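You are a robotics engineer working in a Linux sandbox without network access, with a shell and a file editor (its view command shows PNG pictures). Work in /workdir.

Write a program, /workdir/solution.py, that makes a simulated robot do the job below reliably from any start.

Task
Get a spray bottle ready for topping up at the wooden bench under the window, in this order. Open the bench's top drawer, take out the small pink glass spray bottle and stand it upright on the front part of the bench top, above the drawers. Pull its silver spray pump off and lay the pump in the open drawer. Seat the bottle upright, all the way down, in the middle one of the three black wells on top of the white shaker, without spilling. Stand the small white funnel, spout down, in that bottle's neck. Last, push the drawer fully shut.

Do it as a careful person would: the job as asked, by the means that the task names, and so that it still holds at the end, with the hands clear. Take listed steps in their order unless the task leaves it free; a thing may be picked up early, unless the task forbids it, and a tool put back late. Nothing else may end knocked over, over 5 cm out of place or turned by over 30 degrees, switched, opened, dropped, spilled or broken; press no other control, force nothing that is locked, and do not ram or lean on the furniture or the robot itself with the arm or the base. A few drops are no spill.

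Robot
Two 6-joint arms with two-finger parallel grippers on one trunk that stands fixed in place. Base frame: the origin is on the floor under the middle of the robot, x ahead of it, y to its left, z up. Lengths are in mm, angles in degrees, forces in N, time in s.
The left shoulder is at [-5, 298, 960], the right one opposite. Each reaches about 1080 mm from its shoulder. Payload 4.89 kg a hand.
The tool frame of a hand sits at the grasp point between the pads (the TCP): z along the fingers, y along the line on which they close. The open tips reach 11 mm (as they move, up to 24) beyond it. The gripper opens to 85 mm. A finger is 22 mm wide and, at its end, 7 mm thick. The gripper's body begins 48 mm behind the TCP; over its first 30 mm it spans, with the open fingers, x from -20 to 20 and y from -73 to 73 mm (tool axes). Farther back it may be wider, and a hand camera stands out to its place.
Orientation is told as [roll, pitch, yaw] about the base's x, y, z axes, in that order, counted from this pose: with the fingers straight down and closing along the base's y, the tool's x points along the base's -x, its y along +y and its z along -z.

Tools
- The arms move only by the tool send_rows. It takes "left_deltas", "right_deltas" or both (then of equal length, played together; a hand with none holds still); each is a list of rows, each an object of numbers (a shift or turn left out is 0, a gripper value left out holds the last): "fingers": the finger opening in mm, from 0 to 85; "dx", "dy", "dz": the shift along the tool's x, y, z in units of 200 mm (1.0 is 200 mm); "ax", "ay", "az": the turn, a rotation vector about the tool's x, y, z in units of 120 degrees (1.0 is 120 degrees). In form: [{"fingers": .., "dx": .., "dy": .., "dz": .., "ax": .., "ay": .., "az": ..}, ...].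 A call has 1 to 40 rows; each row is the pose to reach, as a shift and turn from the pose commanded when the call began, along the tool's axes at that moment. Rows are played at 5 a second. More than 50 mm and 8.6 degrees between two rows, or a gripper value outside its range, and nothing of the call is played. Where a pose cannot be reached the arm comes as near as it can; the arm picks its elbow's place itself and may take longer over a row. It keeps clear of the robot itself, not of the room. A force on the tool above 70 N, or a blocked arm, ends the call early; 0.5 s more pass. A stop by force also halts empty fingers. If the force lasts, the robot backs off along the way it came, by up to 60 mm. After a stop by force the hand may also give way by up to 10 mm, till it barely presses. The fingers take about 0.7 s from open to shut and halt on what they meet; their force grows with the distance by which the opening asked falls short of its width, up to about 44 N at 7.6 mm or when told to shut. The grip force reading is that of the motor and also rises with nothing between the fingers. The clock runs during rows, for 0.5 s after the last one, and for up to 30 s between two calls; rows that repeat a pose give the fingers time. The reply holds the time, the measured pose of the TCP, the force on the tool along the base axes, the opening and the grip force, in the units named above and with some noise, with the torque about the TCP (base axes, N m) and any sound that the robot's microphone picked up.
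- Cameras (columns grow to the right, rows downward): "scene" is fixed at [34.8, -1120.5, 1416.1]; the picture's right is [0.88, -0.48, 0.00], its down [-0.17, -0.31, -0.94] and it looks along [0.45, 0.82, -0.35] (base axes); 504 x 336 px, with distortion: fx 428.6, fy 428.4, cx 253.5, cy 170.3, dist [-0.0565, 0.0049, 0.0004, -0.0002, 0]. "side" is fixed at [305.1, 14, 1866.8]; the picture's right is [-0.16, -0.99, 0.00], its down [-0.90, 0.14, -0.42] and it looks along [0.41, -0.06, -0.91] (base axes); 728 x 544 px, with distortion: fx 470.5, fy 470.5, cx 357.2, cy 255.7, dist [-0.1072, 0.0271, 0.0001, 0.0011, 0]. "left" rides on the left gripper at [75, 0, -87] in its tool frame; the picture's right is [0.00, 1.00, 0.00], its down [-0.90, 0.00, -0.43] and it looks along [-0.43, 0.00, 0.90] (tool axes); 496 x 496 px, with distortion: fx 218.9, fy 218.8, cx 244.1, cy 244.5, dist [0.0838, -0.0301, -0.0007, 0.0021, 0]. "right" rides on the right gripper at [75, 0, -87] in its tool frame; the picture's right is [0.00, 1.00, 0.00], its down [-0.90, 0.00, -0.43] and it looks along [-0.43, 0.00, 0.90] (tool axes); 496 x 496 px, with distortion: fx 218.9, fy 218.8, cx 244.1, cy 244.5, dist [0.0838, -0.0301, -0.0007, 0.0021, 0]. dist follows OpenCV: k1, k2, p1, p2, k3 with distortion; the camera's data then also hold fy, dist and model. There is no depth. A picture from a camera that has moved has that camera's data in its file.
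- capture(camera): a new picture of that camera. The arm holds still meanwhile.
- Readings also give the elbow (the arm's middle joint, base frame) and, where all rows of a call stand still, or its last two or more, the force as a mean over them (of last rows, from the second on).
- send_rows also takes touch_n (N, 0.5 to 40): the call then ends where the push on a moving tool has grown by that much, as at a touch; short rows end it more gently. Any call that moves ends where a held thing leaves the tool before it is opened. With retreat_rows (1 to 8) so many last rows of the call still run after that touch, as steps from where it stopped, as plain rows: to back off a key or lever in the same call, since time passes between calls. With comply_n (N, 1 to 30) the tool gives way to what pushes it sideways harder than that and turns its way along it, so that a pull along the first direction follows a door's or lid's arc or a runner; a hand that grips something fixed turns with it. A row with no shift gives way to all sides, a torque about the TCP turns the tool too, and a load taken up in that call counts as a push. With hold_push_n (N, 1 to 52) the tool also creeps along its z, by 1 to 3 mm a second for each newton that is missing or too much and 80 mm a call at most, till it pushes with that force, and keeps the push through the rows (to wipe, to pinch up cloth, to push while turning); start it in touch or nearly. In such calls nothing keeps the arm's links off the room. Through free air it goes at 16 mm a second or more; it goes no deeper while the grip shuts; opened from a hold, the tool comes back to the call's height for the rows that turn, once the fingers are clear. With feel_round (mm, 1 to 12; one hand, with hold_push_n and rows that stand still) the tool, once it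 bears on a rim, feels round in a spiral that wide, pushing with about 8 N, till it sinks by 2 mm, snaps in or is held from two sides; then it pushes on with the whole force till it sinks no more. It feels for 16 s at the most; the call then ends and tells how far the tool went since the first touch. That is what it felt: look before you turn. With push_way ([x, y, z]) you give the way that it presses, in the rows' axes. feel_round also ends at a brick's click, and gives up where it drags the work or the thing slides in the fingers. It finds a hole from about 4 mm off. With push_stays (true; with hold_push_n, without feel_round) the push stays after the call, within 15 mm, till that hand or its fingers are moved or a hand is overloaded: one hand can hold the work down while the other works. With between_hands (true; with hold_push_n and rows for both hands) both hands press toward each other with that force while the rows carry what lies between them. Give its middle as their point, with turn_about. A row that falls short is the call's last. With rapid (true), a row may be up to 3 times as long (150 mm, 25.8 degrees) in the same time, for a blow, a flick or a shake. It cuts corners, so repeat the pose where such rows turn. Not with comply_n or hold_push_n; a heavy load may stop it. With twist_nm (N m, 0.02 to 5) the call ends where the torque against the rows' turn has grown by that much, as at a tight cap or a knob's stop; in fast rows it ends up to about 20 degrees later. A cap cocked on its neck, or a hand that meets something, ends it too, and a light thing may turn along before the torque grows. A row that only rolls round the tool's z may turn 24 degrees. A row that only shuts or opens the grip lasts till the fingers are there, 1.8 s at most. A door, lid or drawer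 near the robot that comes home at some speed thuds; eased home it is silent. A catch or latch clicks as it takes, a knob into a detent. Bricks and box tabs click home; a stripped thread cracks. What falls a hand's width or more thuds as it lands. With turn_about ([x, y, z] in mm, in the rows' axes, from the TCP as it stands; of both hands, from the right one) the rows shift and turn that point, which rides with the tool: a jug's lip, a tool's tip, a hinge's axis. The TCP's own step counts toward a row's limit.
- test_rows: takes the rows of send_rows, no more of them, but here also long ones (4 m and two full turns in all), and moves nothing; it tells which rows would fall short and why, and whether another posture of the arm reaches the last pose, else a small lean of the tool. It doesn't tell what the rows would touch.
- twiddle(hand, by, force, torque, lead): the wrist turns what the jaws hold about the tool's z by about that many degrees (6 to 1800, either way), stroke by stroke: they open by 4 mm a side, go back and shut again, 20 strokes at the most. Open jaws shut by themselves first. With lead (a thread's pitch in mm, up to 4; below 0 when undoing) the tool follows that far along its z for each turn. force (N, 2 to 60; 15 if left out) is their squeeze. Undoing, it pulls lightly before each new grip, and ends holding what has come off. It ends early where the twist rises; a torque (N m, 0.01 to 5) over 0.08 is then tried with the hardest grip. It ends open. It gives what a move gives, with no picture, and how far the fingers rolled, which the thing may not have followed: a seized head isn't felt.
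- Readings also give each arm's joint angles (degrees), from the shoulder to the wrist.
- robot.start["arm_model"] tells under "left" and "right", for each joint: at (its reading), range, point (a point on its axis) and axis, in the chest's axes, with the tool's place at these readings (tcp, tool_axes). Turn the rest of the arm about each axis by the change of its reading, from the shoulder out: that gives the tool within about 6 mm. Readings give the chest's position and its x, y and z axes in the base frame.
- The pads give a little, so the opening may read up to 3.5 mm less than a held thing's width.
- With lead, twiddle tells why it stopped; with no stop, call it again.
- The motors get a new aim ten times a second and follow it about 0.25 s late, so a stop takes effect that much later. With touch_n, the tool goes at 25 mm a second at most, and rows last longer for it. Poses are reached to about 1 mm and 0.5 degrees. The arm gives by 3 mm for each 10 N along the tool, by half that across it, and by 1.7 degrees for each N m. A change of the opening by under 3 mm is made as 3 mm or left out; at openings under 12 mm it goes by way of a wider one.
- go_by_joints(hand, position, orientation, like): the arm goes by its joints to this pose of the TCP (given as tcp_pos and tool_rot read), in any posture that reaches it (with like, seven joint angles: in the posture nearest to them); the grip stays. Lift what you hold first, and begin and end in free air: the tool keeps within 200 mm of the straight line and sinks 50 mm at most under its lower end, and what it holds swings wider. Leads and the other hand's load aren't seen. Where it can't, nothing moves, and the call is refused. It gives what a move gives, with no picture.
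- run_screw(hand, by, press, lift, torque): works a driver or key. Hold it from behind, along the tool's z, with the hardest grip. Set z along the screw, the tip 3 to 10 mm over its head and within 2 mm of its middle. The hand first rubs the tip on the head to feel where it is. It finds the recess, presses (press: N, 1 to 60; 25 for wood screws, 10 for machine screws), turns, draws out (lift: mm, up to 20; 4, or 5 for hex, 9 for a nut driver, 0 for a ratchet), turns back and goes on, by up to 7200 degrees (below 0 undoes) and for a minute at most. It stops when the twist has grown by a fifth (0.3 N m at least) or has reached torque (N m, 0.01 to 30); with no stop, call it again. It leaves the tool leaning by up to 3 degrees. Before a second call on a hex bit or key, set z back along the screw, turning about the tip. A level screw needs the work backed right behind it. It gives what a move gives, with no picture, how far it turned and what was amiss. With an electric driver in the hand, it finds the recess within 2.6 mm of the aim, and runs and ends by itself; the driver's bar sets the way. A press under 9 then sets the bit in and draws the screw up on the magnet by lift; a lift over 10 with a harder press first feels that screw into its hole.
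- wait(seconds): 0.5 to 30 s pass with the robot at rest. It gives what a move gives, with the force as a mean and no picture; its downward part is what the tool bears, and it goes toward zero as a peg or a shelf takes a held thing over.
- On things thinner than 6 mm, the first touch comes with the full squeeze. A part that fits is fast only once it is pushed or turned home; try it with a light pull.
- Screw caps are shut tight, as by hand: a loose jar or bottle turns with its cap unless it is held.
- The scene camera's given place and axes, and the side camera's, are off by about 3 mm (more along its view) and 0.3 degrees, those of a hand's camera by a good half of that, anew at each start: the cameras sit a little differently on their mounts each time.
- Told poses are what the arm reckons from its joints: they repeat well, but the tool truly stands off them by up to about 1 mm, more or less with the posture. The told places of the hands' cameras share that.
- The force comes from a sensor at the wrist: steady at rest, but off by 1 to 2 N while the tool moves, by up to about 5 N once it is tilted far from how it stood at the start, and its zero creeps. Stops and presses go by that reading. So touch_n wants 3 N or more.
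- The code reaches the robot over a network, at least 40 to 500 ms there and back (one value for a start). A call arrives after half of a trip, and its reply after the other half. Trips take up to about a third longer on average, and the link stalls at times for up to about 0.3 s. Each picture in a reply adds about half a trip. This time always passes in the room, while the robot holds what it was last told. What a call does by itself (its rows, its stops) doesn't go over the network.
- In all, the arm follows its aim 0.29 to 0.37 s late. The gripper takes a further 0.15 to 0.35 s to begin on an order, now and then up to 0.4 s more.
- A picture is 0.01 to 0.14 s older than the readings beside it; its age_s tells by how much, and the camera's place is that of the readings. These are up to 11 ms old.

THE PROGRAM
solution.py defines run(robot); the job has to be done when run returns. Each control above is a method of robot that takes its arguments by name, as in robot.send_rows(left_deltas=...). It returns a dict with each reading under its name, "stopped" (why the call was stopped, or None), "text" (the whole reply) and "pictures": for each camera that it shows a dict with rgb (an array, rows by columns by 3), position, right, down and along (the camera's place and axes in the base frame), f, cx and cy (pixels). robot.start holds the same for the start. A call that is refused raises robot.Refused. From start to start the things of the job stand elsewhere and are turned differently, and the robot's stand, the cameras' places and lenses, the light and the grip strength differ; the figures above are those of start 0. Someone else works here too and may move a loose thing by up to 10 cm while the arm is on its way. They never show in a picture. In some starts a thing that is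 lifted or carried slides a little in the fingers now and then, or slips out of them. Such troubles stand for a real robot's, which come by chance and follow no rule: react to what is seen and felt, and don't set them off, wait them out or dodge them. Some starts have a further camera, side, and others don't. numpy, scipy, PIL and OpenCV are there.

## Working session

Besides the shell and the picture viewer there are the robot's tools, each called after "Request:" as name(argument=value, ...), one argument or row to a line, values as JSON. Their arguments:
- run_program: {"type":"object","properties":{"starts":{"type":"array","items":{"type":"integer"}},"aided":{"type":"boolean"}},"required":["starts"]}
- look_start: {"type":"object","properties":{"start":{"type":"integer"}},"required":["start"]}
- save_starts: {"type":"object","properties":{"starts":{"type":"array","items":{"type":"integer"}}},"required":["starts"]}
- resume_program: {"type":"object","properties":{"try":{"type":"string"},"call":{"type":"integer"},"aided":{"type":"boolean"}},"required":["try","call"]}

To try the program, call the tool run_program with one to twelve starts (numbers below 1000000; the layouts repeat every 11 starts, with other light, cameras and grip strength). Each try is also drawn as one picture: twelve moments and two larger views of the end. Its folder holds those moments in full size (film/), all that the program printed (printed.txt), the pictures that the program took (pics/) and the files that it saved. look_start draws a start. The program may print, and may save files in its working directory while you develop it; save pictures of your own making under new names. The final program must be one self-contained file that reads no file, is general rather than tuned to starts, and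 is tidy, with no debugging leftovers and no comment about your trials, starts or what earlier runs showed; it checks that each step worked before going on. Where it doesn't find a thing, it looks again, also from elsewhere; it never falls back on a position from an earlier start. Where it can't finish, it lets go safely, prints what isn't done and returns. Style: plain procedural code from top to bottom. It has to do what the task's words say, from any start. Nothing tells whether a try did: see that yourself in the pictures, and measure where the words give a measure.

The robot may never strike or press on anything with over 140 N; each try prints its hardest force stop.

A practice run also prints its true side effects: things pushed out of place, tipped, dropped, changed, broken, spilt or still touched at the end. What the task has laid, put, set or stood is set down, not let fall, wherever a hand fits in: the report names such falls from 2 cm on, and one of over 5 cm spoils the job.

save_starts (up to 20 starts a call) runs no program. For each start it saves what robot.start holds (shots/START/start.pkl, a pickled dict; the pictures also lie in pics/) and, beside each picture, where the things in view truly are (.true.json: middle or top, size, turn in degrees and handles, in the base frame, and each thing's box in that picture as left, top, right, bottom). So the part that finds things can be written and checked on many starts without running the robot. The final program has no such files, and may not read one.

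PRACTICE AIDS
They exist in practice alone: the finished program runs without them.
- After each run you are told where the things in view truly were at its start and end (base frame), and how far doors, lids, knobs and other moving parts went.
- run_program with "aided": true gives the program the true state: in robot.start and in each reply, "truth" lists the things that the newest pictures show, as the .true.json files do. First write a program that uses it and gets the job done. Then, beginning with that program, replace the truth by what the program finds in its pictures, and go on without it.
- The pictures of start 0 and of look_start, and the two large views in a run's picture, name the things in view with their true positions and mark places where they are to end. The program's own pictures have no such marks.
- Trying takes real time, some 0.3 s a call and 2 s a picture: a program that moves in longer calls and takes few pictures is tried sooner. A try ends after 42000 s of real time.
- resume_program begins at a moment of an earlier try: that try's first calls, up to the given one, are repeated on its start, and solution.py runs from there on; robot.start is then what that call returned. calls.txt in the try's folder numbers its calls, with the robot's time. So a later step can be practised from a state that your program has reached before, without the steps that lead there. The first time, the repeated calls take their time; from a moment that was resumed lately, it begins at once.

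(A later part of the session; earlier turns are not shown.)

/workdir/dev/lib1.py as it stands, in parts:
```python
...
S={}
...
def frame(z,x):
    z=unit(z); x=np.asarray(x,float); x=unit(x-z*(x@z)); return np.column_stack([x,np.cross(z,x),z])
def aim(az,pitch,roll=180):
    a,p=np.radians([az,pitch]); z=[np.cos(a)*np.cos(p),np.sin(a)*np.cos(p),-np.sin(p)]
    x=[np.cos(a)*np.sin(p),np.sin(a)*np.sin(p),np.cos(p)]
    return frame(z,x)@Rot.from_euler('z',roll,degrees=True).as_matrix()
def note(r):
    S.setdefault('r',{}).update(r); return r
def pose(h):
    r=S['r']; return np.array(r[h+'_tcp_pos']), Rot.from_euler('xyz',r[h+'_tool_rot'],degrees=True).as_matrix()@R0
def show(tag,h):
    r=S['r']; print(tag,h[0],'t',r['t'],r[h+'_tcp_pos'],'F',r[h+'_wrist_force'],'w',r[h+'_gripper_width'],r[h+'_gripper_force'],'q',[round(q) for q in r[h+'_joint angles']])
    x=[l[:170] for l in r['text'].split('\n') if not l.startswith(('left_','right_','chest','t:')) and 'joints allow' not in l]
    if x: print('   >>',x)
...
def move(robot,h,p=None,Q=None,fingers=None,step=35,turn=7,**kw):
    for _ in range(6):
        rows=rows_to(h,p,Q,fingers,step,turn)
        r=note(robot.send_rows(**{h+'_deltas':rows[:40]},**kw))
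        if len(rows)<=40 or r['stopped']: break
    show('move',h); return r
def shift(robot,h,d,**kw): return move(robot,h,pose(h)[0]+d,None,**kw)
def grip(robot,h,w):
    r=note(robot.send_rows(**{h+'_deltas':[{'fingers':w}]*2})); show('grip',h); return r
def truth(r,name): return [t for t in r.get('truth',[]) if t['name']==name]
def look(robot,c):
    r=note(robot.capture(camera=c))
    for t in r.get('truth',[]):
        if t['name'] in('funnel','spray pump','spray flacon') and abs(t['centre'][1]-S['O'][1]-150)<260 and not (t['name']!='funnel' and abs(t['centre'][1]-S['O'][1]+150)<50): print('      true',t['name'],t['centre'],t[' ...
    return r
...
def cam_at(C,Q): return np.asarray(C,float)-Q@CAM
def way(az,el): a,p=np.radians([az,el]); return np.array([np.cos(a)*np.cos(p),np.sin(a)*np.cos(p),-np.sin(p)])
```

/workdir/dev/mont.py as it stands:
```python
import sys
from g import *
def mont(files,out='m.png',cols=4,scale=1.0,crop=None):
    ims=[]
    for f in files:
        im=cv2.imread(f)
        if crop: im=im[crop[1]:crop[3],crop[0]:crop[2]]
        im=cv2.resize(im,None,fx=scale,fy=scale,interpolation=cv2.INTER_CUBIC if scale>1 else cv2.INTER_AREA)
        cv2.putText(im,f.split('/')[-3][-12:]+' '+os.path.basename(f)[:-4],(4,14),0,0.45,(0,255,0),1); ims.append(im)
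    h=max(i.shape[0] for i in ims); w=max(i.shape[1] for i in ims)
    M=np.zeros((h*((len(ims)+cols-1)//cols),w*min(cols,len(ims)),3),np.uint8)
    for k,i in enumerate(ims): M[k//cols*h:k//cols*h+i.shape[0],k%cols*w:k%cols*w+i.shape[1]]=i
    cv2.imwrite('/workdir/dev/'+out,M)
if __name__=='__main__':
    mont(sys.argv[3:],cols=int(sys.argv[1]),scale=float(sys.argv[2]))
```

Request:
resume_program(
  try="runs/004_start7",
  call=42,
  aided=true,
)

```text
start 7: the program ran to its end; ended at 113 s after 26 calls; force stops 0; side effects: filled is still touched; filled/cap is still touched; picture: runs/006_start7/film.png
truly, at the start (base frame, mm): top closure drawer middle [793.0, -250.0, 756.0], slid to 0.0 (shut 0.0, open 354.0); bottling bench front top [660.0, -120.0, 900.0], turned -90.0 degrees; shaker middle well top [870.0, -160.0, 984.0], turned -90.0 degrees; funnel middle [622.0, 142.0, 926.0], turned 54.0 degrees; spray flacon middle [640.0, -370.0, 937.0], turned -180.0 degrees
truly, at the end (base frame, mm): top closure drawer middle [463.0, -250.0, 756.0], slid to 330.2 (shut 0.0, open 354.0); spray flacon middle [635.0, -190.0, 937.0], turned -179.0 degrees; bottling bench front top [660.0, -120.0, 900.0], turned -90.0 degrees; shaker middle well top [870.0, -160.0, 984.0], turned -90.0 degrees; funnel middle [622.0, 142.0, 926.0], turned 54.0 degrees; spray pump middle [635.0, -190.0, 1041.0], turned -179.0 degrees; shaker speed dial middle [750.0, -235.0, 938.0], turned to 0.0 degrees (shut 0.0, open 180.0); spray flacon middle [640.0, -370.0, 937.0], turned -180.0 degrees; spray pump middle [709.0, -422.0, 919.0], turned -90.0 degrees; shaker middle [870.0, -160.0, 935.0], turned -90.0 degrees; shaker tray middle [870.0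, -160.0, 997.0], slid to 0.0 (shut 0.0, open 12.0); spare cap middle [452.0, -249.0, 731.0], turned 180.0 degrees; spare cap middle [450.0, -130.0, 731.0], turned -180.0 degrees; spare cap middle [453.0, -312.0, 731.0], turned 180.0 degrees; spare cap middle [452.0, -71.0, 731.0], turned 180.0 degrees; spare cap middle [452.0, -369.0, 731.0], turned -180.0 degrees
truly, parts that move: top closure drawer slides from 0 (shut) to 354 (open) mm: 0 at the start, 0 to 330.2 on the way, 330.2 at the end; piston filler dose dial turns from 0 (shut) to 180 (open) degrees: 90 at the start, 90 to 90 on the way, 90 at the end; air rinser valve plate slides from 0 (shut) to 5 (open) mm: -0 at the start, -0 to -0 on the way, -0 at the end; piston filler lever turns from 0 (shut) to 65 (open) degrees: -0 at the start, -0 to -0 on the way, -0 at the end; shaker tray slides from 0 (shut) to 12 (open) mm: 0 at the start, 0 to 0 on the way, 0 at the end; shaker speed dial turns from 0 (shut) to 180 (open) degrees: 0 at the start, 0 to 0 on the way, 0 at the end
 0.1 q [21, 27, 0, 90, 154, 46, -43]
      true spray flacon [635.0, -190.0, 937.0] -179.0 0
      true funnel [622.0, 142.0, 926.0] 54.0 0
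      true spray pump [635.0, -190.0, 952.0] -179.0 0
move l t 95.5 [626.0, -141.6, 1010.6] F [0.8, 0.5, 2.4] w 50.3 0.1 q [23, 33, 0, 92, 162, 46, -42]
      true spray flacon [635.0, -190.0, 937.0] -179.0 0
      true funnel [622.0, 142.0, 926.0] 54.0 0
      true spray pump [635.0, -190.0, 952.0] -179.0 0
move l t 98.3 [634.2, -182.0, 983.5] F [2.2, 1.4, 4.7] w 50.0 0.1 q [26, 39, 0, 87, 166, 48, -39]
      true spray flacon [635.0, -190.0, 937.0] -179.0 0
      true funnel [622.0, 142.0, 926.0] 54.0 0
      true spray pump [635.0, -190.0, 952.0] -179.0 0
      true spray flacon [635.0, -190.0, 937.0] -179.0 0
      true funnel [622.0, 142.0, 926.0] 54.0 0
      true spray pump [635.0, -190.0, 952.0] -179.0 0
grip l t 100.5 [633.7, -182.0, 982.4] F [0.2, 0.4, 1.5] w 23.7 25.9 q [26, 39, 0, 87, 166, 48, -39]
   >> ['heard: pop']
move l t 101.9 [633.8, -181.9, 984.9] F [0.5, 0.6, 1.5] w 23.7 25.9 q [26, 39, 0, 87, 166, 48, -39]
     right F [-0.2, 0.1, -1.2]
move l t 103.3 [633.6, -181.8, 987.8] F [0.9, 0.2, 1.2] w 23.7 25.9 q [26, 39, 0, 87, 165, 48, -39]
     right F [-0.1, 0.0, -1.2]
move l t 104.7 [633.5, -181.7, 990.9] F [0.6, 0.9, 1.1] w 23.7 25.8 q [26, 39, 0, 87, 165, 48, -39]
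     right F [-0.2, 0.2, -1.8]
move l t 106.2 [633.8, -181.9, 994.1] F [0.4, 0.5, 0.5] w 23.7 25.6 q [26, 38, 0, 87, 165, 48, -39]
     right F [-0.2, 0.3, -1.4]
move l t 107.6 [633.7, -181.9, 997.0] F [0.4, 0.0, 1.2] w 23.7 25.6 q [26, 38, 0, 86, 164, 48, -39]
     right F [-0.2, 0.0, -1.6]
move l t 109.0 [633.7, -181.9, 999.9] F [0.9, 0.4, 1.0] w 23.7 26.0 q [26, 38, 0, 86, 164, 48, -39]
     right F [-0.1, 0.3, -1.4]
      true spray flacon [635.0, -190.0, 937.0] -179.0 0
      true funnel [622.0, 142.0, 926.0] 54.0 0
      true spray pump [635.0, -190.0, 969.0] -179.0 0
      true spray flacon [635.0, -190.0, 937.0] -179.0 0
      true funnel [622.0, 142.0, 926.0] 54.0 0
      true spray pump [635.0, -190.0, 969.0] -179.0 0
move l t 112.6 [633.4, -182.0, 1072.1] F [0.8, 0.5, 1.2] w 23.7 26.1 q [26, 33, 0, 83, 155, 48, -39]
      true spray flacon [635.0, -190.0, 937.0] -179.0 0
      true funnel [622.0, 142.0, 926.0] 54.0 0
      true spray pump [635.0, -190.0, 1041.0] -179.0 0
      true spray flacon [635.0, -190.0, 937.0] -179.0 0
      true funnel [622.0, 142.0, 926.0] 54.0 0
      true spray pump [635.0, -190.0, 1041.0] -179.0 0
```

```bash
cd /workdir/dev; grep -v "true " ../runs/006_start7/printed.txt | head -12| cut -c1-220;  python3 mont.py 4 0.8 $(ls ../runs/006_start7/pics/*t.png | tail -11) $(ls ../runs/006_start7/film/*.png | tail -1)
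```

```text
move r t 79.6 [600.8, -99.7, 1150.5] F [-0.5, 0.2, -1.2] w 85.1 0.0 q [18, 3, 0, 98, 131, 89, -2]
move r t 82.2 [575.3, -214.6, 1019.7] F [-0.2, 0.2, -1.0] w 85.1 0.0 q [-1, 1, 0, 136, 183, 70, -17]
move r t 83.7 [583.5, -214.8, 967.3] F [-0.4, -0.1, -1.0] w 70.3 0.1 q [-3, 17, 0, 141, 214, 66, -15]
move r t 86.3 [629.9, -192.0, 937.1] F [-0.4, 0.1, -1.6] w 70.3 0.1 q [1, 27, 0, 133, 217, 69, -13]
grip r t 88.1 [629.9, -192.1, 937.1] F [0.0, 0.3, -1.1] w 37.4 25.9 q [1, 27, 0, 133, 217, 69, -13]
move l t 93.3 [624.2, -125.3, 1081.8] F [1.1, 0.8, 1.9] w 50.3 0.1 q [21, 27, 0, 90, 154, 46, -43]
move l t 95.5 [626.0, -141.6, 1010.6] F [0.8, 0.5, 2.4] w 50.3 0.1 q [23, 33, 0, 92, 162, 46, -42]
move l t 98.3 [634.2, -182.0, 983.5] F [2.2, 1.4, 4.7] w 50.0 0.1 q [26, 39, 0, 87, 166, 48, -39]
grip l t 100.5 [633.7, -182.0, 982.4] F [0.2, 0.4, 1.5] w 23.7 25.9 q [26, 39, 0, 87, 166, 48, -39]
   >> ['heard: pop']
move l t 101.9 [633.8, -181.9, 984.9] F [0.5, 0.6, 1.5] w 23.7 25.9 q [26, 39, 0, 87, 166, 48, -39]
     right F [-0.2, 0.1, -1.2]
```

View /workdir/dev/m.png

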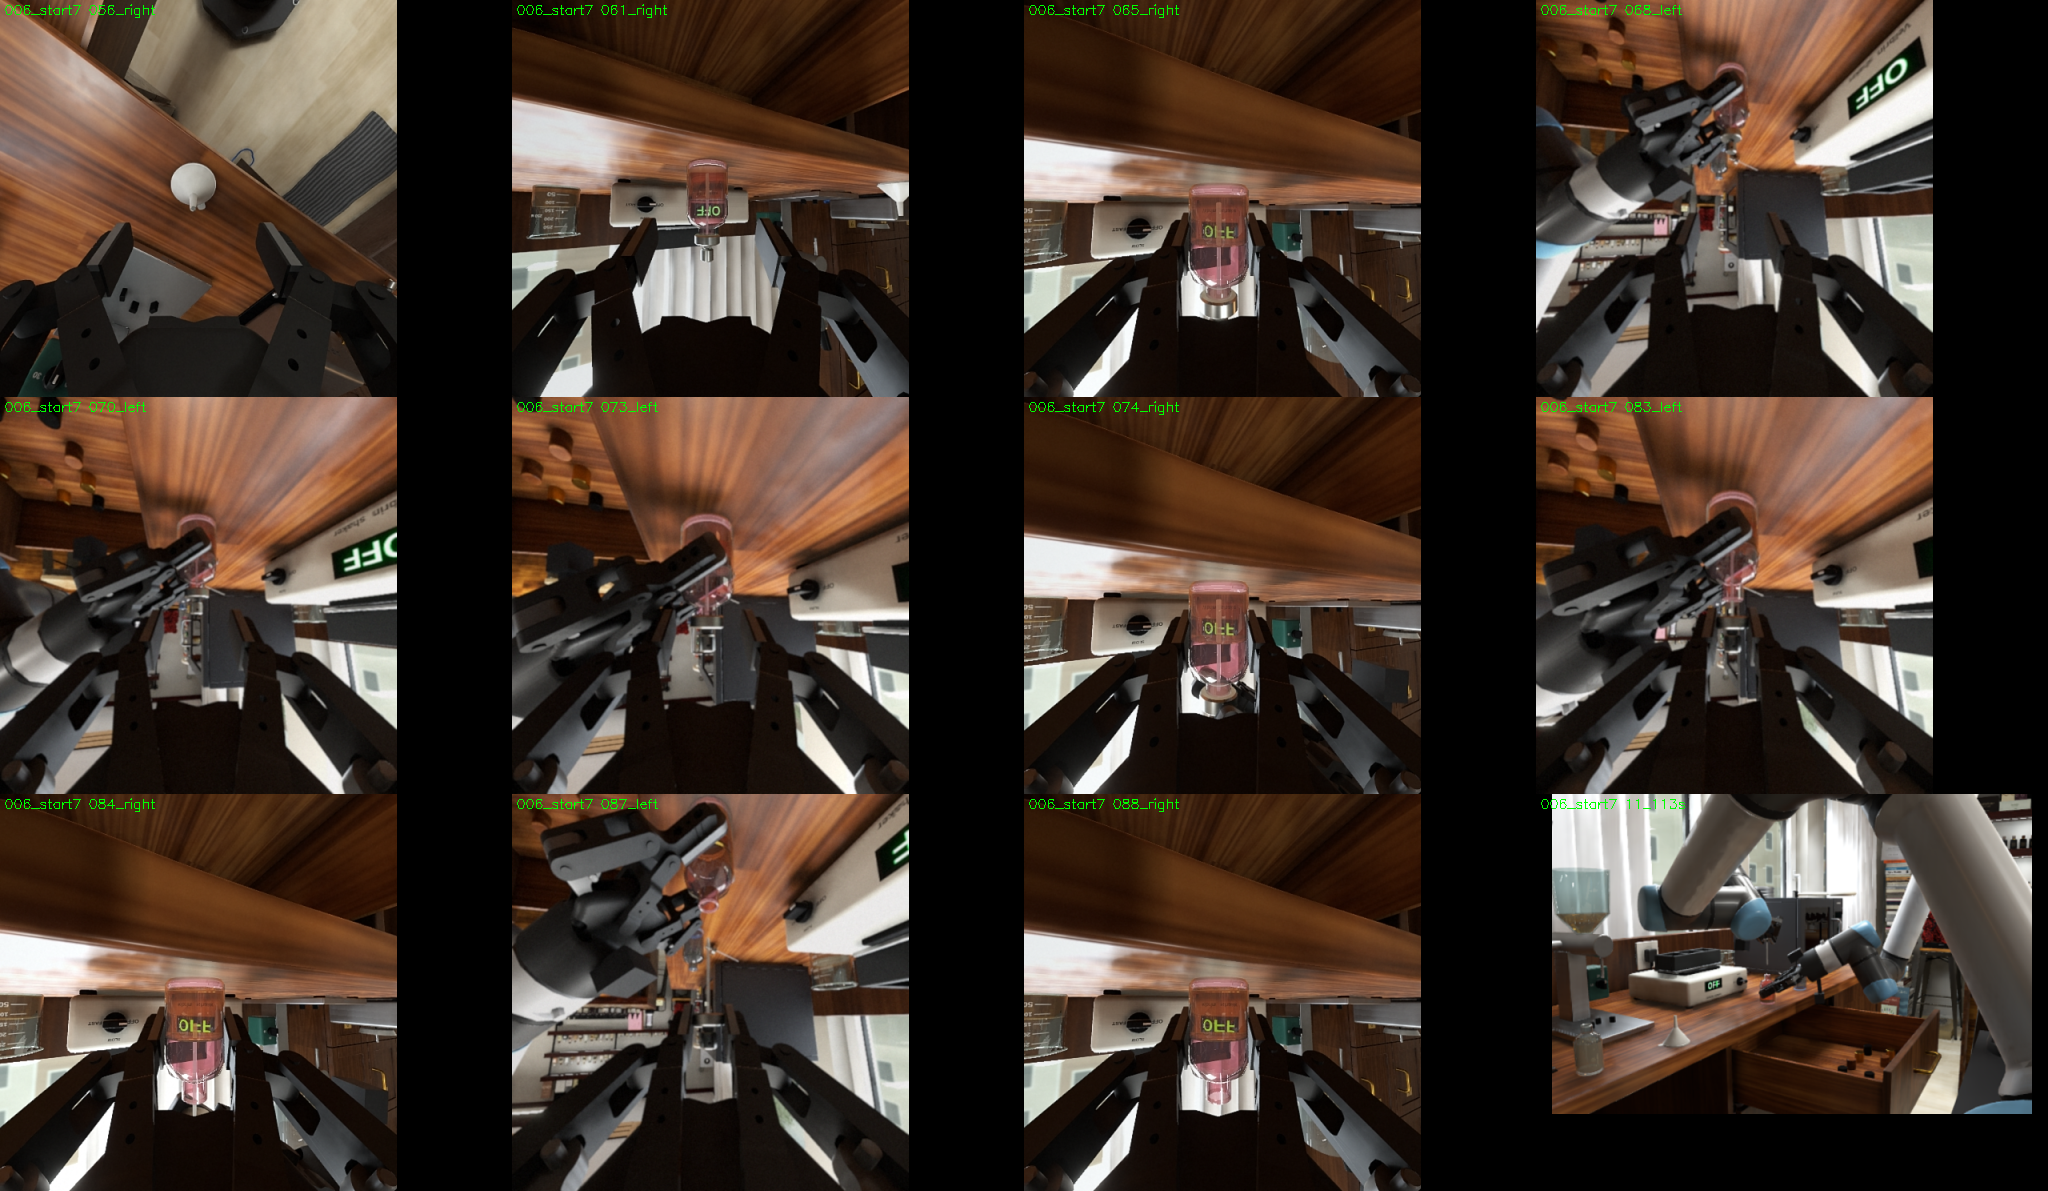

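```bash
cd /workdir; cat > dev/aided1.py <<'E'
def run(robot):
    note(robot.start)
    H=np.array(truth(robot.start,'top closure drawer')[0]['handles'][0]); O=S['O']=np.array([H[0]+21,H[1],0]); D=aim(0,90)
    W=O+[290,90,984]
    def tag(t): print('##',t)
    move(robot,'left',[400,250,1230],D,fingers=85)
    move(robot,'right',[500,-200,1200],aim(0,80),fingers=85); tag('survey'); look(robot,'right')
    move(robot,'right',O+[130,90,1200],aim(0,70)); tag('bench'); look(robot,'right')
    move(robot,'right',[400,-560,1250],D)
    Q=frame(way(0,50)*np.cos(np.radians(20))-np.sin(np.radians(20))*np.array([0,1,0]),[0,1,0]); z=Q[:,2]; G=H+[0,15,0]-z*8
    move(robot,'left',G-z*80+[-20,0,30],Q,fingers=26); tag('handle'); look(robot,'left')
    move(robot,'left',G-z*40,Q); look(robot,'left')
    move(robot,'left',G,Q,step=10); grip(robot,'left',0)
    shift(robot,'left',[-322,0,0],step=10,comply_n=10); Gopen,Qopen=pose('left')
    grip(robot,'left',26); shift(robot,'left',-z*50)
    move(robot,'left',[400,200,1150],D,fingers=85)
    tag('drawer')
    move(robot,'right',O+[-110,-70,960],D); look(robot,'right')
    move(robot,'right',O+[-110,70,960],D); r=look(robot,'right')
    B=[np.array(t['centre']) for t in truth(r,'spray flacon') if t['centre'][2]<800][0]-[0,0,37]
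    move(robot,'right',B+[0,0,130],D,fingers=66); r=look(robot,'right')
    B=[np.array(t['centre']) for t in truth(r,'spray flacon') if t['centre'][2]<800][0]-[0,0,37]
    move(robot,'right',B+[0,0,130],D)
    move(robot,'right',B+[0,0,54],D,step=10,touch_n=8); look(robot,'right'); grip(robot,'right',0)
    shift(robot,'right',[0,0,215],step=20); look(robot,'right')
    B=O+[50,60,900]
    move(robot,'right',B+[0,0,75],D,step=25)
    move(robot,'right',B+[0,0,46],D,step=3,touch_n=4); grip(robot,'right',70)
    shift(robot,'right',[0,0,90]); tag('stood'); look(robot,'right')
    move(robot,'right',B-way(35,30)*110+[0,0,70],aim(35,45)); look(robot,'right')
    Q=aim(35,24); G=B+[0,0,24]-Q[:,2]*8
    move(robot,'right',G-Q[:,2]*60,Q,fingers=70); look(robot,'right')
    move(robot,'right',G,Q,step=10); grip(robot,'right',0); look(robot,'right')
    Q=aim(-90,35); G=B+[0,0,77]-Q[:,2]*10; tag('pump')
    move(robot,'left',G-Q[:,2]*70+[0,0,60],Q,fingers=40)
    move(robot,'left',G-Q[:,2]*45,Q); look(robot,'left')
    move(robot,'left',G,Q,step=8); grip(robot,'left',0)
    move(robot,'left',G+[0,0,15],Q,step=2); print('     right F',S['r']['right_wrist_force'])
    move(robot,'left',G+[0,0,85],Q,step=10); look(robot,'left'); look(robot,'right')
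    shift(robot,'left',[0,110,0])
    grip(robot,'right',70); shift(robot,'right',-way(35,24)*70); tag('open bottle'); look(robot,'right')
    shift(robot,'right',[0,0,120]); move(robot,'right',O+[130,-150,1250],aim(10,70))
    tag('lay'); L=O+[-75,40,717]; Q=aim(90,60,0)
    move(robot,'left',L+[-30,60,340],aim(-90,90))
    move(robot,'left',L+[0,0,220],Q); look(robot,'left')
    move(robot,'left',L+[0,0,60],Q,step=20); look(robot,'left')
    move(robot,'left',L+[0,0,18],Q,step=3,touch_n=4); look(robot,'left'); grip(robot,'left',36)
    shift(robot,'left',[0,0,60],step=15); look(robot,'left')
    shift(robot,'left',[0,0,230]); look(robot,'left')
    move(robot,'left',O+[-50,350,1150],D,fingers=85)
    tag('rack'); move(robot,'right',W+[-40,0,150],aim(0,65)); look(robot,'right')
    move(robot,'right',B-way(10,30)*110+[0,0,90],aim(10,45)); look(robot,'right')
    Q=aim(10,25); G=B+[0,0,53]-Q[:,2]*10
    move(robot,'right',G-Q[:,2]*60,Q,fingers=70); look(robot,'right')
    move(robot,'right',G,Q,step=10); grip(robot,'right',0); look(robot,'right')
    off=G-B
    shift(robot,'right',[0,0,135],step=15); look(robot,'right')
    move(robot,'right',W+off+[0,0,48],Q,step=20); tag('well'); look(robot,'right')
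    Qo=aim(-50,30); obs=cam_at(W+[0,0,80]-way(-50,18)*200,Qo)
    move(robot,'left',obs+[-60,40,30],Qo); move(robot,'left',obs,Qo); look(robot,'left')
    move(robot,'right',W+off+[0,0,-5],Q,step=3,touch_n=4); look(robot,'left'); look(robot,'right')
    grip(robot,'right',60); shift(robot,'right',-Q[:,2]*60+[0,0,10]); look(robot,'right'); look(robot,'left')
    move(robot,'right',O+[50,-60,1150],aim(10,60))
    tag('funnel'); move(robot,'left',O+[30,370,1150],aim(0,85)); r=look(robot,'left')
    t=truth(r,'funnel')[0]; F=np.array(t['centre'])-[0,0,26]-4.5*way(t['yaw'],0)*0
    az=(t['yaw']+20+90)%180-90-20; az=float(np.clip(az,-65,25)); Q=aim(az,70)
    move(robot,'left',F+[0,0,130]-Q[:,2]*30,Q,fingers=40); r=look(robot,'left')
    G=F+[0,0,40]-Q[:,2]*14
    move(robot,'left',G-Q[:,2]*40,Q); r=look(robot,'left')
    move(robot,'left',G,Q,step=8); grip(robot,'left',0); look(robot,'left')
    M=Q.T@(F-G)
    shift(robot,'left',[0,0,80],step=15)
    Q=aim(-90,25,0); C=O+[80,160,985]
    move(robot,'left',C-Q@M+[0,20,40],Q); move(robot,'left',C-Q@M,Q); look(robot,'left')
    Qr=aim(90,40,0); Gr=C-Qr[:,2]*4
    move(robot,'right',Gr-Qr[:,2]*70+[0,0,20],Qr,fingers=75); tag('handover'); look(robot,'right')
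    move(robot,'right',Gr,Qr,step=8); look(robot,'right'); grip(robot,'right',44); look(robot,'right')
    grip(robot,'left',30); shift(robot,'left',-Q[:,2]*60); look(robot,'left'); look(robot,'right')
    move(robot,'left',O+[30,370,1150],aim(-20,80),fingers=85)
    Q=aim(25,45); N=W+[0,0,74]
    shift(robot,'right',[0,0,80]); move(robot,'right',O+[130,90,1130],Q)
    move(robot,'right',N+[0,0,52+14]-Q[:,2]*4,Q,step=20); tag('insert'); look(robot,'right')
    move(robot,'left',obs+[-60,40,30],Qo); move(robot,'left',obs,Qo); look(robot,'left')
    shift(robot,'right',[0,0,-10],step=3); look(robot,'right'); look(robot,'left')
    shift(robot,'right',[0,0,-28],step=3,touch_n=4); look(robot,'right'); look(robot,'left')
    grip(robot,'right',75); shift(robot,'right',-Q[:,2]*60+[0,0,10]); look(robot,'right'); look(robot,'left')
    shift(robot,'right',[-150,0,80]); move(robot,'right',[400,-560,1250],D)
    tag('shut'); move(robot,'left',[420,100,1150],D,fingers=26)
    move(robot,'left',Gopen-z*50+[0,0,60],Qopen); look(robot,'left')
    move(robot,'left',Gopen-z*40,Qopen); move(robot,'left',Gopen,Qopen,step=10); grip(robot,'left',0)
    shift(robot,'left',[305,0,0],step=10,comply_n=10)
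    shift(robot,'left',[25,0,0],step=3,touch_n=20)
    grip(robot,'left',26); shift(robot,'left',-z*60); look(robot,'left'); move(robot,'left',[400,200,1200],D)
E
cat dev/lib1.py dev/aided1.py > solution.py
```

```text
(no output)
```

Request:
run_program(
  starts=[0],
  aided=true,
)

```text
start 0: the program ran to its end; ended at 264 s after 147 calls; force stops 0; side effects: small funnel broken; picture: runs/007_start0/film.png
truly, at the start (base frame, mm): top closure drawer middle [843.0, -200.0, 756.0], slid to 0.0 (shut 0.0, open 354.0); bottling bench front top [710.0, -70.0, 900.0], turned -90.0 degrees; shaker middle well top [920.0, -110.0, 984.0], turned -90.0 degrees; funnel middle [723.0, 230.0, 926.0], turned -170.0 degrees; spray flacon middle [690.0, -320.0, 937.0], turned 180.0 degrees; spray pump middle [759.0, -373.0, 919.0], turned -90.0 degrees
truly, at the end (base frame, mm): top closure drawer middle [843.0, -200.0, 756.0], slid to 0.0 (shut 0.0, open 354.0); spray flacon middle [921.0, -109.0, 1021.0], turned 179.0 degrees; bottling bench front top [710.0, -70.0, 900.0], turned -90.0 degrees; shaker middle well top [920.0, -109.0, 984.0], turned -90.0 degrees; funnel middle [736.0, 64.0, 909.0], turned 20.0 degrees; laser engraver door middle [769.0, -591.0, 1039.0], turned to 0.0 degrees (shut 0.0, open 110.0); spray flacon middle [690.0, 350.0, 937.0], turned 180.0 degrees
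truly, parts that move: top closure drawer slides from 0 (shut) to 354 (open) mm: 0 at the start, 0 to 316.8 on the way, 0 at the end; shaker speed dial turns from 0 (shut) to 180 (open) degrees: 0 at the start, 0 to 0 on the way, 0 at the end; shaker tray slides from 0 (shut) to 12 (open) mm: 0 at the start, -0.9 to 0 on the way, -0.9 at the end; piston filler dose dial turns from 0 (shut) to 180 (open) degrees: 90 at the start, 90 to 90 on the way, 90 at the end; piston filler lever turns from 0 (shut) to 65 (open) degrees: -0 at the start, -0 to -0 on the way, -0 at the end; laser engraver door turns from 0 (shut) to 110 (open) degrees: 0 at the start, 0 to 0 on the way, 0 at the end; middle closure drawer slides from 0 (shut) to 354 (open) mm: 0 at the start, 0 to 0 on the way, 0 at the end; air rinser valve plate slides from 0 (shut) to 5 (open) mm: -0 at the start, -0 to -0 on the way, -0 at the end
, 40, 0, 60, 143, 78, -12]
   >> ["stopped in row 4 (right hand): the force on the tool changed by as much as was asked (hand on the other arm); the commanded pose now lies on the row's line, as far along "]
      true spray flacon [921.0, -109.0, 1021.0] 179.0 0
      true funnel [736.0, 64.0, 909.0] 20.0 111
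      true spray flacon [921.0, -109.0, 1021.0] 179.0 0
      true funnel [736.0, 64.0, 909.0] 20.0 111
grip r t 223.0 [917.5, -111.1, 1117.5] F [1.7, -1.8, 0.4] w 75.1 0.0 q [8, 40, 0, 60, 144, 78, -12]
move r t 224.3 [878.3, -128.6, 1169.7] F [-1.1, -1.8, -1.3] w 75.1 0.0 q [7, 32, 0, 66, 141, 78, -13]
      true spray flacon [921.0, -109.0, 1021.0] 179.0 0
      true funnel [736.0, 64.0, 909.0] 20.0 111
      true spray flacon [921.0, -109.0, 1021.0] 179.0 0
      true funnel [736.0, 64.0, 909.0] 20.0 111
move r t 226.9 [728.5, -129.1, 1249.7] F [-1.0, -2.1, -1.3] w 75.1 0.0 q [9, 11, 0, 83, 138, 79, -11]
move r t 231.4 [400.4, -560.5, 1250.1] F [0.1, 0.1, -0.1] w 75.1 0.1 q [-44, -18, 0, 89, 71, 90, -44]
## shut
move l t 235.5 [420.1, 100.1, 1150.3] F [-0.1, 0.3, -0.6] w 25.6 0.1 q [26, -4, 0, 93, 89, 90, 26]
move l t 239.8 [257.8, -165.6, 900.3] F [-0.7, 0.0, -0.3] w 25.6 0.0 q [69, 27, 0, 120, 183, 117, -36]
      true spray flacon [921.0, -109.0, 1021.0] 179.0 0
      true funnel [736.0, 64.0, 909.0] 20.0 111
      true spray pump [519.0, -136.0, 735.0] 18.0 108
move l t 241.2 [263.3, -168.0, 833.0] F [-1.4, 0.6, 0.4] w 25.6 0.1 q [68, 36, 0, 120, 193, 116, -38]
move l t 243.5 [288.0, -181.9, 804.7] F [-0.6, 0.5, 0.7] w 25.6 0.0 q [66, 41, 0, 116, 195, 115, -39]
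grip l t 245.2 [287.7, -181.9, 804.3] F [-2.3, 1.2, 0.4] w 9.6 43.8 q [66, 41, 0, 116, 195, 115, -39]
move l t 252.7 [587.8, -181.8, 804.0] F [-6.3, 1.9, -0.3] w 9.6 44.1 q [42, 51, 0, 94, 188, 99, -59]
move l t 255.6 [604.4, -181.7, 803.9] F [-3.3, -2.8, 0.6] w 9.6 43.6 q [41, 52, 0, 92, 187, 98, -59]
   >> ['heard: thud', "stopped in row 11 (left hand): the force on the tool changed by as much as was asked; the commanded pose now lies on the row's line, as far along as the tool got"]
grip l t 257.9 [604.4, -181.7, 803.9] F [-1.1, 0.2, 0.8] w 25.9 0.0 q [41, 52, 0, 92, 187, 98, -59]
move l t 259.2 [569.1, -159.3, 846.5] F [-0.4, 0.0, -0.4] w 25.9 0.1 q [41, 44, 0, 100, 187, 99, -59]
      true spray flacon [921.0, -109.0, 1021.0] 179.0 0
      true funnel [736.0, 64.0, 909.0] 20.0 111
move l t 263.9 [398.8, 198.6, 1200.7] F [-0.5, -1.1, -1.0] w 25.9 0.0 q [14, -14, 0, 94, 80, 90, 14]
```

```bash
cd /workdir/dev; sed -n '/## pump/,/## shut/p' ../runs/007_start0/printed.txt | awk '!/true /||!seen[$0]++' | sed 's/ q \[.*//' | cut -c1-130; ls ../runs/007_start0/pics/*.png | xargs -n1 basename | sed 's/.png//' | tr '\n' ' '
```

```text
## pump
move l t 82.1 [680.1, -74.4, 1082.4] F [0.5, 0.9, -0.7] w 40.0 0.0
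move l t 84.0 [679.8, -95.7, 1008.1] F [0.7, 0.7, -0.5] w 40.0 0.0
      true spray flacon [680.0, -138.0, 937.0] -179.0 0
      true spray pump [680.0, -138.0, 952.0] -179.0 0
move l t 86.7 [680.3, -131.2, 982.9] F [0.6, 1.1, -0.5] w 40.0 0.1
grip l t 88.4 [680.5, -131.0, 983.1] F [1.0, 1.3, 0.0] w 23.6 43.7
move l t 91.3 [679.8, -131.9, 997.9] F [0.5, 0.2, -0.6] w 23.6 43.5
   >> ['heard: pop']
     right F [-1.2, -3.0, -1.2]
move l t 94.0 [679.6, -132.2, 1068.2] F [0.3, 0.1, -0.6] w 23.6 43.8
      true spray flacon [680.0, -139.0, 937.0] -179.0 0
      true spray pump [680.0, -139.0, 1037.0] -179.0 1
move l t 96.4 [679.1, -22.3, 1068.4] F [1.0, -0.2, -0.7] w 23.6 43.1
grip r t 97.9 [673.8, -143.4, 927.6] F [-1.6, -2.8, -0.9] w 70.0 0.1
move r t 99.2 [621.5, -179.8, 955.7] F [-1.6, -2.6, -1.3] w 70.0 0.1
## open bottle
      true spray pump [680.0, -30.0, 1037.0] -179.0 1
move r t 101.5 [620.8, -180.3, 1075.8] F [-2.0, -2.7, -1.6] w 70.0 0.2
move r t 104.5 [759.9, -349.3, 1250.1] F [0.1, -1.0, -0.5] w 70.0 0.1
## lay
move l t 107.4 [525.0, -100.2, 1057.0] F [-0.1, -0.1, 0.0] w 23.6 43.6
move l t 109.7 [554.9, -159.9, 937.0] F [-0.5, -1.8, -0.1] w 23.6 43.9
      true spray pump [555.0, -129.0, 928.0] 180.0 85
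move l t 113.0 [555.2, -159.8, 777.1] F [-0.8, -0.8, 0.4] w 23.6 44.7
      true spray pump [555.0, -129.0, 768.0] 179.0 85
move l t 115.1 [555.4, -160.6, 766.6] F [-1.1, -1.5, 1.4] w 23.6 43.8
   >> ["stopped in row 7 (left hand): the force on the tool changed by as much as was asked; the commanded pose now lies on the ro
      true spray pump [556.0, -130.0, 757.0] 179.0 85
grip l t 116.8 [555.4, -160.6, 766.6] F [-0.7, -1.2, 0.6] w 36.4 0.1
move l t 118.9 [554.9, -160.3, 826.8] F [-1.1, -0.8, -0.6] w 36.4 0.1
      true spray pump [519.0, -136.0, 735.0] 18.0 108
move l t 121.3 [554.8, -160.5, 1026.6] F [-0.5, -1.3, -0.3] w 36.4 0.0
   >> ['left hand out of reach, approached as far as the arm can: row 7 (row 7: joint 3 at its end (1 is at the shoulder); short b
move l t 125.5 [578.8, 150.0, 1151.3] F [-0.5, -0.5, 0.3] w 85.2 0.1
## rack
move r t 128.6 [880.4, -109.9, 1134.3] F [-0.3, -0.6, -0.2] w 70.0 0.2
move r t 131.9 [586.4, -156.0, 1044.3] F [-0.2, -1.2, -1.1] w 70.0 0.0
move r t 133.9 [617.5, -151.6, 982.3] F [-0.7, -1.6, -2.0] w 70.0 0.1
move r t 136.6 [670.3, -142.1, 957.5] F [-1.1, -1.5, -1.6] w 70.0 0.1
grip r t 138.9 [670.4, -141.7, 957.8] F [-1.1, -1.6, -2.2] w 39.1 43.1
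      true spray flacon [681.0, -140.0, 937.0] 180.0 0
move r t 142.1 [671.0, -142.3, 1092.3] F [-0.2, -1.8, -3.3] w 39.1 42.9
      true spray flacon [681.0, -140.0, 1072.0] 180.0 0
move r t 146.2 [911.3, -112.6, 1088.7] F [-1.1, -1.9, -3.1] w 39.1 43.0
## well
      true spray flacon [922.0, -111.0, 1068.0] 179.0 1
move l t 149.8 [810.7, -10.7, 1178.0] F [-0.6, 0.4, -0.7] w 85.2 0.0
move l t 151.7 [869.9, -50.9, 1147.1] F [-0.9, 0.4, 0.0] w 85.2 0.2
move r t 156.4 [910.5, -111.1, 1042.6] F [-0.3, -1.7, -1.0] w 39.1 43.0
   >> ["stopped in row 20 (right hand): the force on the tool changed by as much as was asked; the commanded pose now lies on the 
      true spray flacon [921.0, -109.0, 1022.0] 180.0 1
grip r t 158.4 [910.5, -111.1, 1042.7] F [-0.9, -1.6, -2.1] w 60.4 0.0
move r t 159.7 [857.2, -120.9, 1077.7] F [-0.7, -1.8, -2.4] w 60.4 0.0
      true spray flacon [921.0, -109.0, 1021.0] 179.0 0
move r t 162.7 [679.5, -260.4, 1149.9] F [0.7, -0.4, -0.7] w 60.4 0.0
## funnel
move l t 166.2 [659.5, 169.7, 1149.8] F [-0.4, -0.6, 0.4] w 85.2 0.0
move l t 168.5 [712.9, 228.8, 1058.3] F [-0.5, -0.3, 0.7] w 40.0 0.1
move l t 169.9 [704.6, 225.8, 990.1] F [-1.1, 0.0, 0.7] w 40.0 0.0
move l t 172.4 [717.4, 230.0, 953.4] F [-0.9, -0.2, 1.4] w 40.0 0.0
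grip l t 174.1 [718.4, 229.6, 953.7] F [-1.0, 0.1, 1.7] w 7.6 43.1
move l t 176.7 [718.2, 229.5, 1033.9] F [-0.3, -0.4, 0.5] w 7.6 43.6
move l t 181.2 [710.7, 32.9, 1034.0] F [0.4, 0.4, -2.2] w 7.6 43.9
move l t 182.5 [710.1, 12.3, 994.2] F [0.6, 0.0, -0.7] w 7.6 43.8
      true funnel [710.0, -15.0, 988.0] -88.0 85
move r t 187.6 [710.5, -96.7, 1052.4] F [-2.5, -2.8, 0.9] w 75.1 0.1
## handover
move r t 191.2 [709.8, -42.8, 987.9] F [-2.1, -3.2, 0.5] w 75.1 0.1
grip r t 193.4 [710.0, -43.5, 988.5] F [-1.6, -3.1, 0.6] w 44.4 0.1
   >> ['heard: crack', 'stopped in row 2 (right hand): the held thing left the tool; the commanded pose is now the measured one']
      true funnel [710.0, -15.0, 988.0] -86.0 85
grip l t 195.3 [710.0, 12.3, 994.3] F [0.8, -0.7, -0.4] w 30.0 0.1
move l t 196.6 [709.9, 67.4, 1020.2] F [0.9, -0.3, -2.4] w 30.0 0.1
      true funnel [736.0, 64.0, 909.0] 20.0 111
move l t 201.8 [659.8, 169.1, 1149.7] F [0.3, -0.3, 0.5] w 85.2 0.0
move r t 203.7 [709.8, -43.3, 1068.3] F [-2.0, -3.1, 0.2] w 44.4 0.0
move r t 209.0 [760.2, -109.8, 1130.3] F [-1.2, -1.8, -1.0] w 44.4 0.1
move r t 211.9 [917.4, -110.3, 1127.1] F [-1.3, -2.1, -1.2] w 44.4 0.0
## insert
move l t 215.1 [810.4, -10.9, 1177.2] F [0.1, 0.7, -0.3] w 85.2 0.1
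move l t 217.0 [870.3, -50.9, 1147.1] F [-0.5, 0.2, -0.4] w 85.2 0.0
move r t 219.3 [917.2, -110.7, 1119.3] F [0.6, -1.1, 3.1] w 44.4 0.3
move r t 221.0 [917.2, -111.4, 1117.2] F [0.5, -1.8, -0.5] w 44.4 0.0
   >> ["stopped in row 4 (right hand): the force on the tool changed by as much as was asked (hand on the other arm); the commande
grip r t 223.0 [917.5, -111.1, 1117.5] F [1.7, -1.8, 0.4] w 75.1 0.0
move r t 224.3 [878.3, -128.6, 1169.7] F [-1.1, -1.8, -1.3] w 75.1 0.0
move r t 226.9 [728.5, -129.1, 1249.7] F [-1.0, -2.1, -1.3] w 75.1 0.0
move r t 231.4 [400.4, -560.5, 1250.1] F [0.1, 0.1, -0.1] w 75.1 0.1
## shut
000_left 000_right 000_scene 000_side 003_right 006_right 010_left 012_left 023_right 026_right 028_right 032_right 036_right 042_right 045_right 047_right 051_right 055_left 061_left 062_right 067_right 073_left 076_left 078_left 081_left 084_left 088_right 090_right 093_right 096_right 099_right 101_right 105_left 107_left 108_right 112_right 113_left 116_left 119_left 121_left 124_left 129_left 131_right 134_right 136_right 139_left 140_right 146_right 150_left 152_right 153_left 155_right 156_left 159_right 160_left 167_left 176_left 
```

```bash
cd /workdir/dev; d=../runs/007_start0/pics; python3 mont.py 4 0.8 $d/{073_left,078_left,081_left,105_left,121_left,124_left,129_left,131_right,134_right,136_right,139_left,150_left}.png
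```

```text
(no output)
```

View /workdir/dev/m.png

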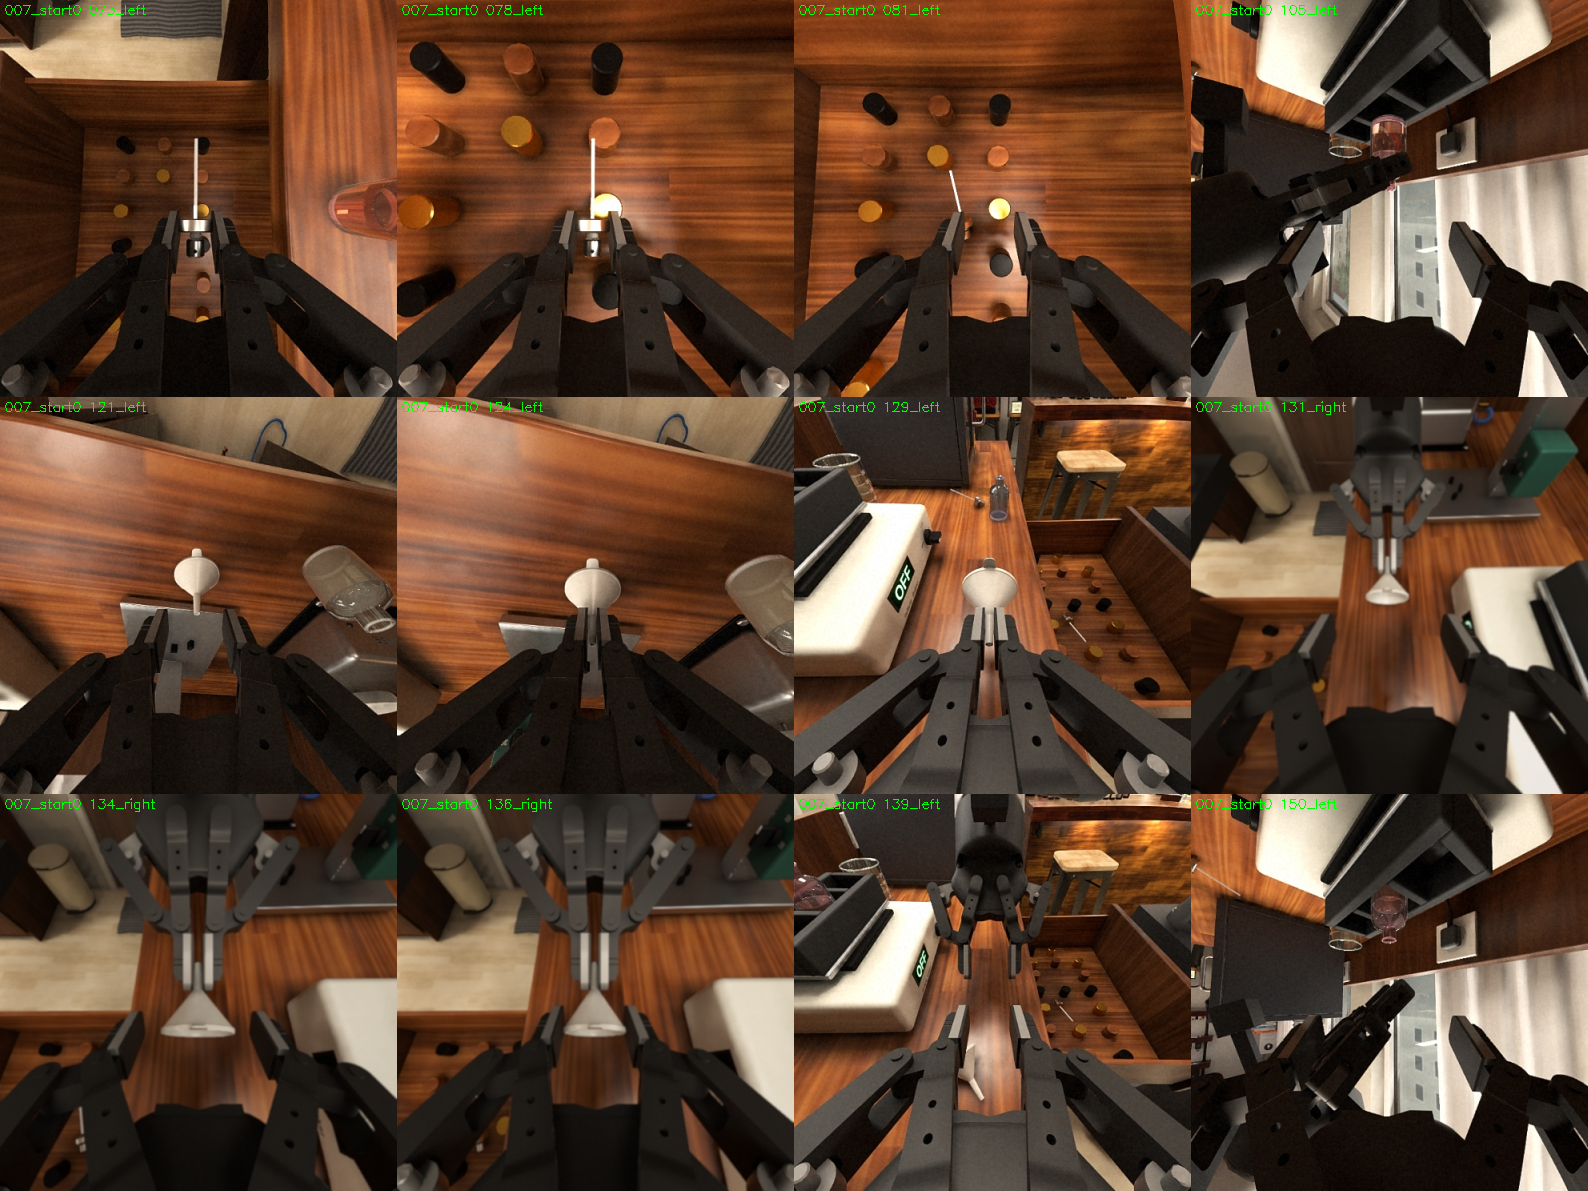

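```bash
cd /workdir; awk '$2>170 && $2<197' runs/007_start0/calls.txt | tr '\n' ';'; cat dev/lib1.py > solution.py; cat >> solution.py <<'E'
def run(robot):
    note(robot.start); S['O']=np.array([630,-200,0])
    for w in (49,48.5,48,47.5,47,46.5,46,45.5,45,44.5,44):
        r=grip(robot,'right',w); r=note(robot.wait(seconds=0.5)); show(f'  asked {w}','right'); print('    left F',r['left_wrist_force'])
        grip(robot,'right',54)
E
```

```text
99 172.4 s send_rows;100 174.1 s send_rows;101 174.2 s capture;102 176.7 s send_rows;103 181.2 s send_rows;104 182.5 s send_rows;105 182.6 s capture;106 187.6 s send_rows;107 187.7 s capture;108 191.2 s send_rows;109 191.3 s capture;110 193.4 s send_rows;111 193.5 s capture;112 195.3 s send_rows;113 196.6 s send_rows;114 196.7 s capture;115 196.8 s capture;
```

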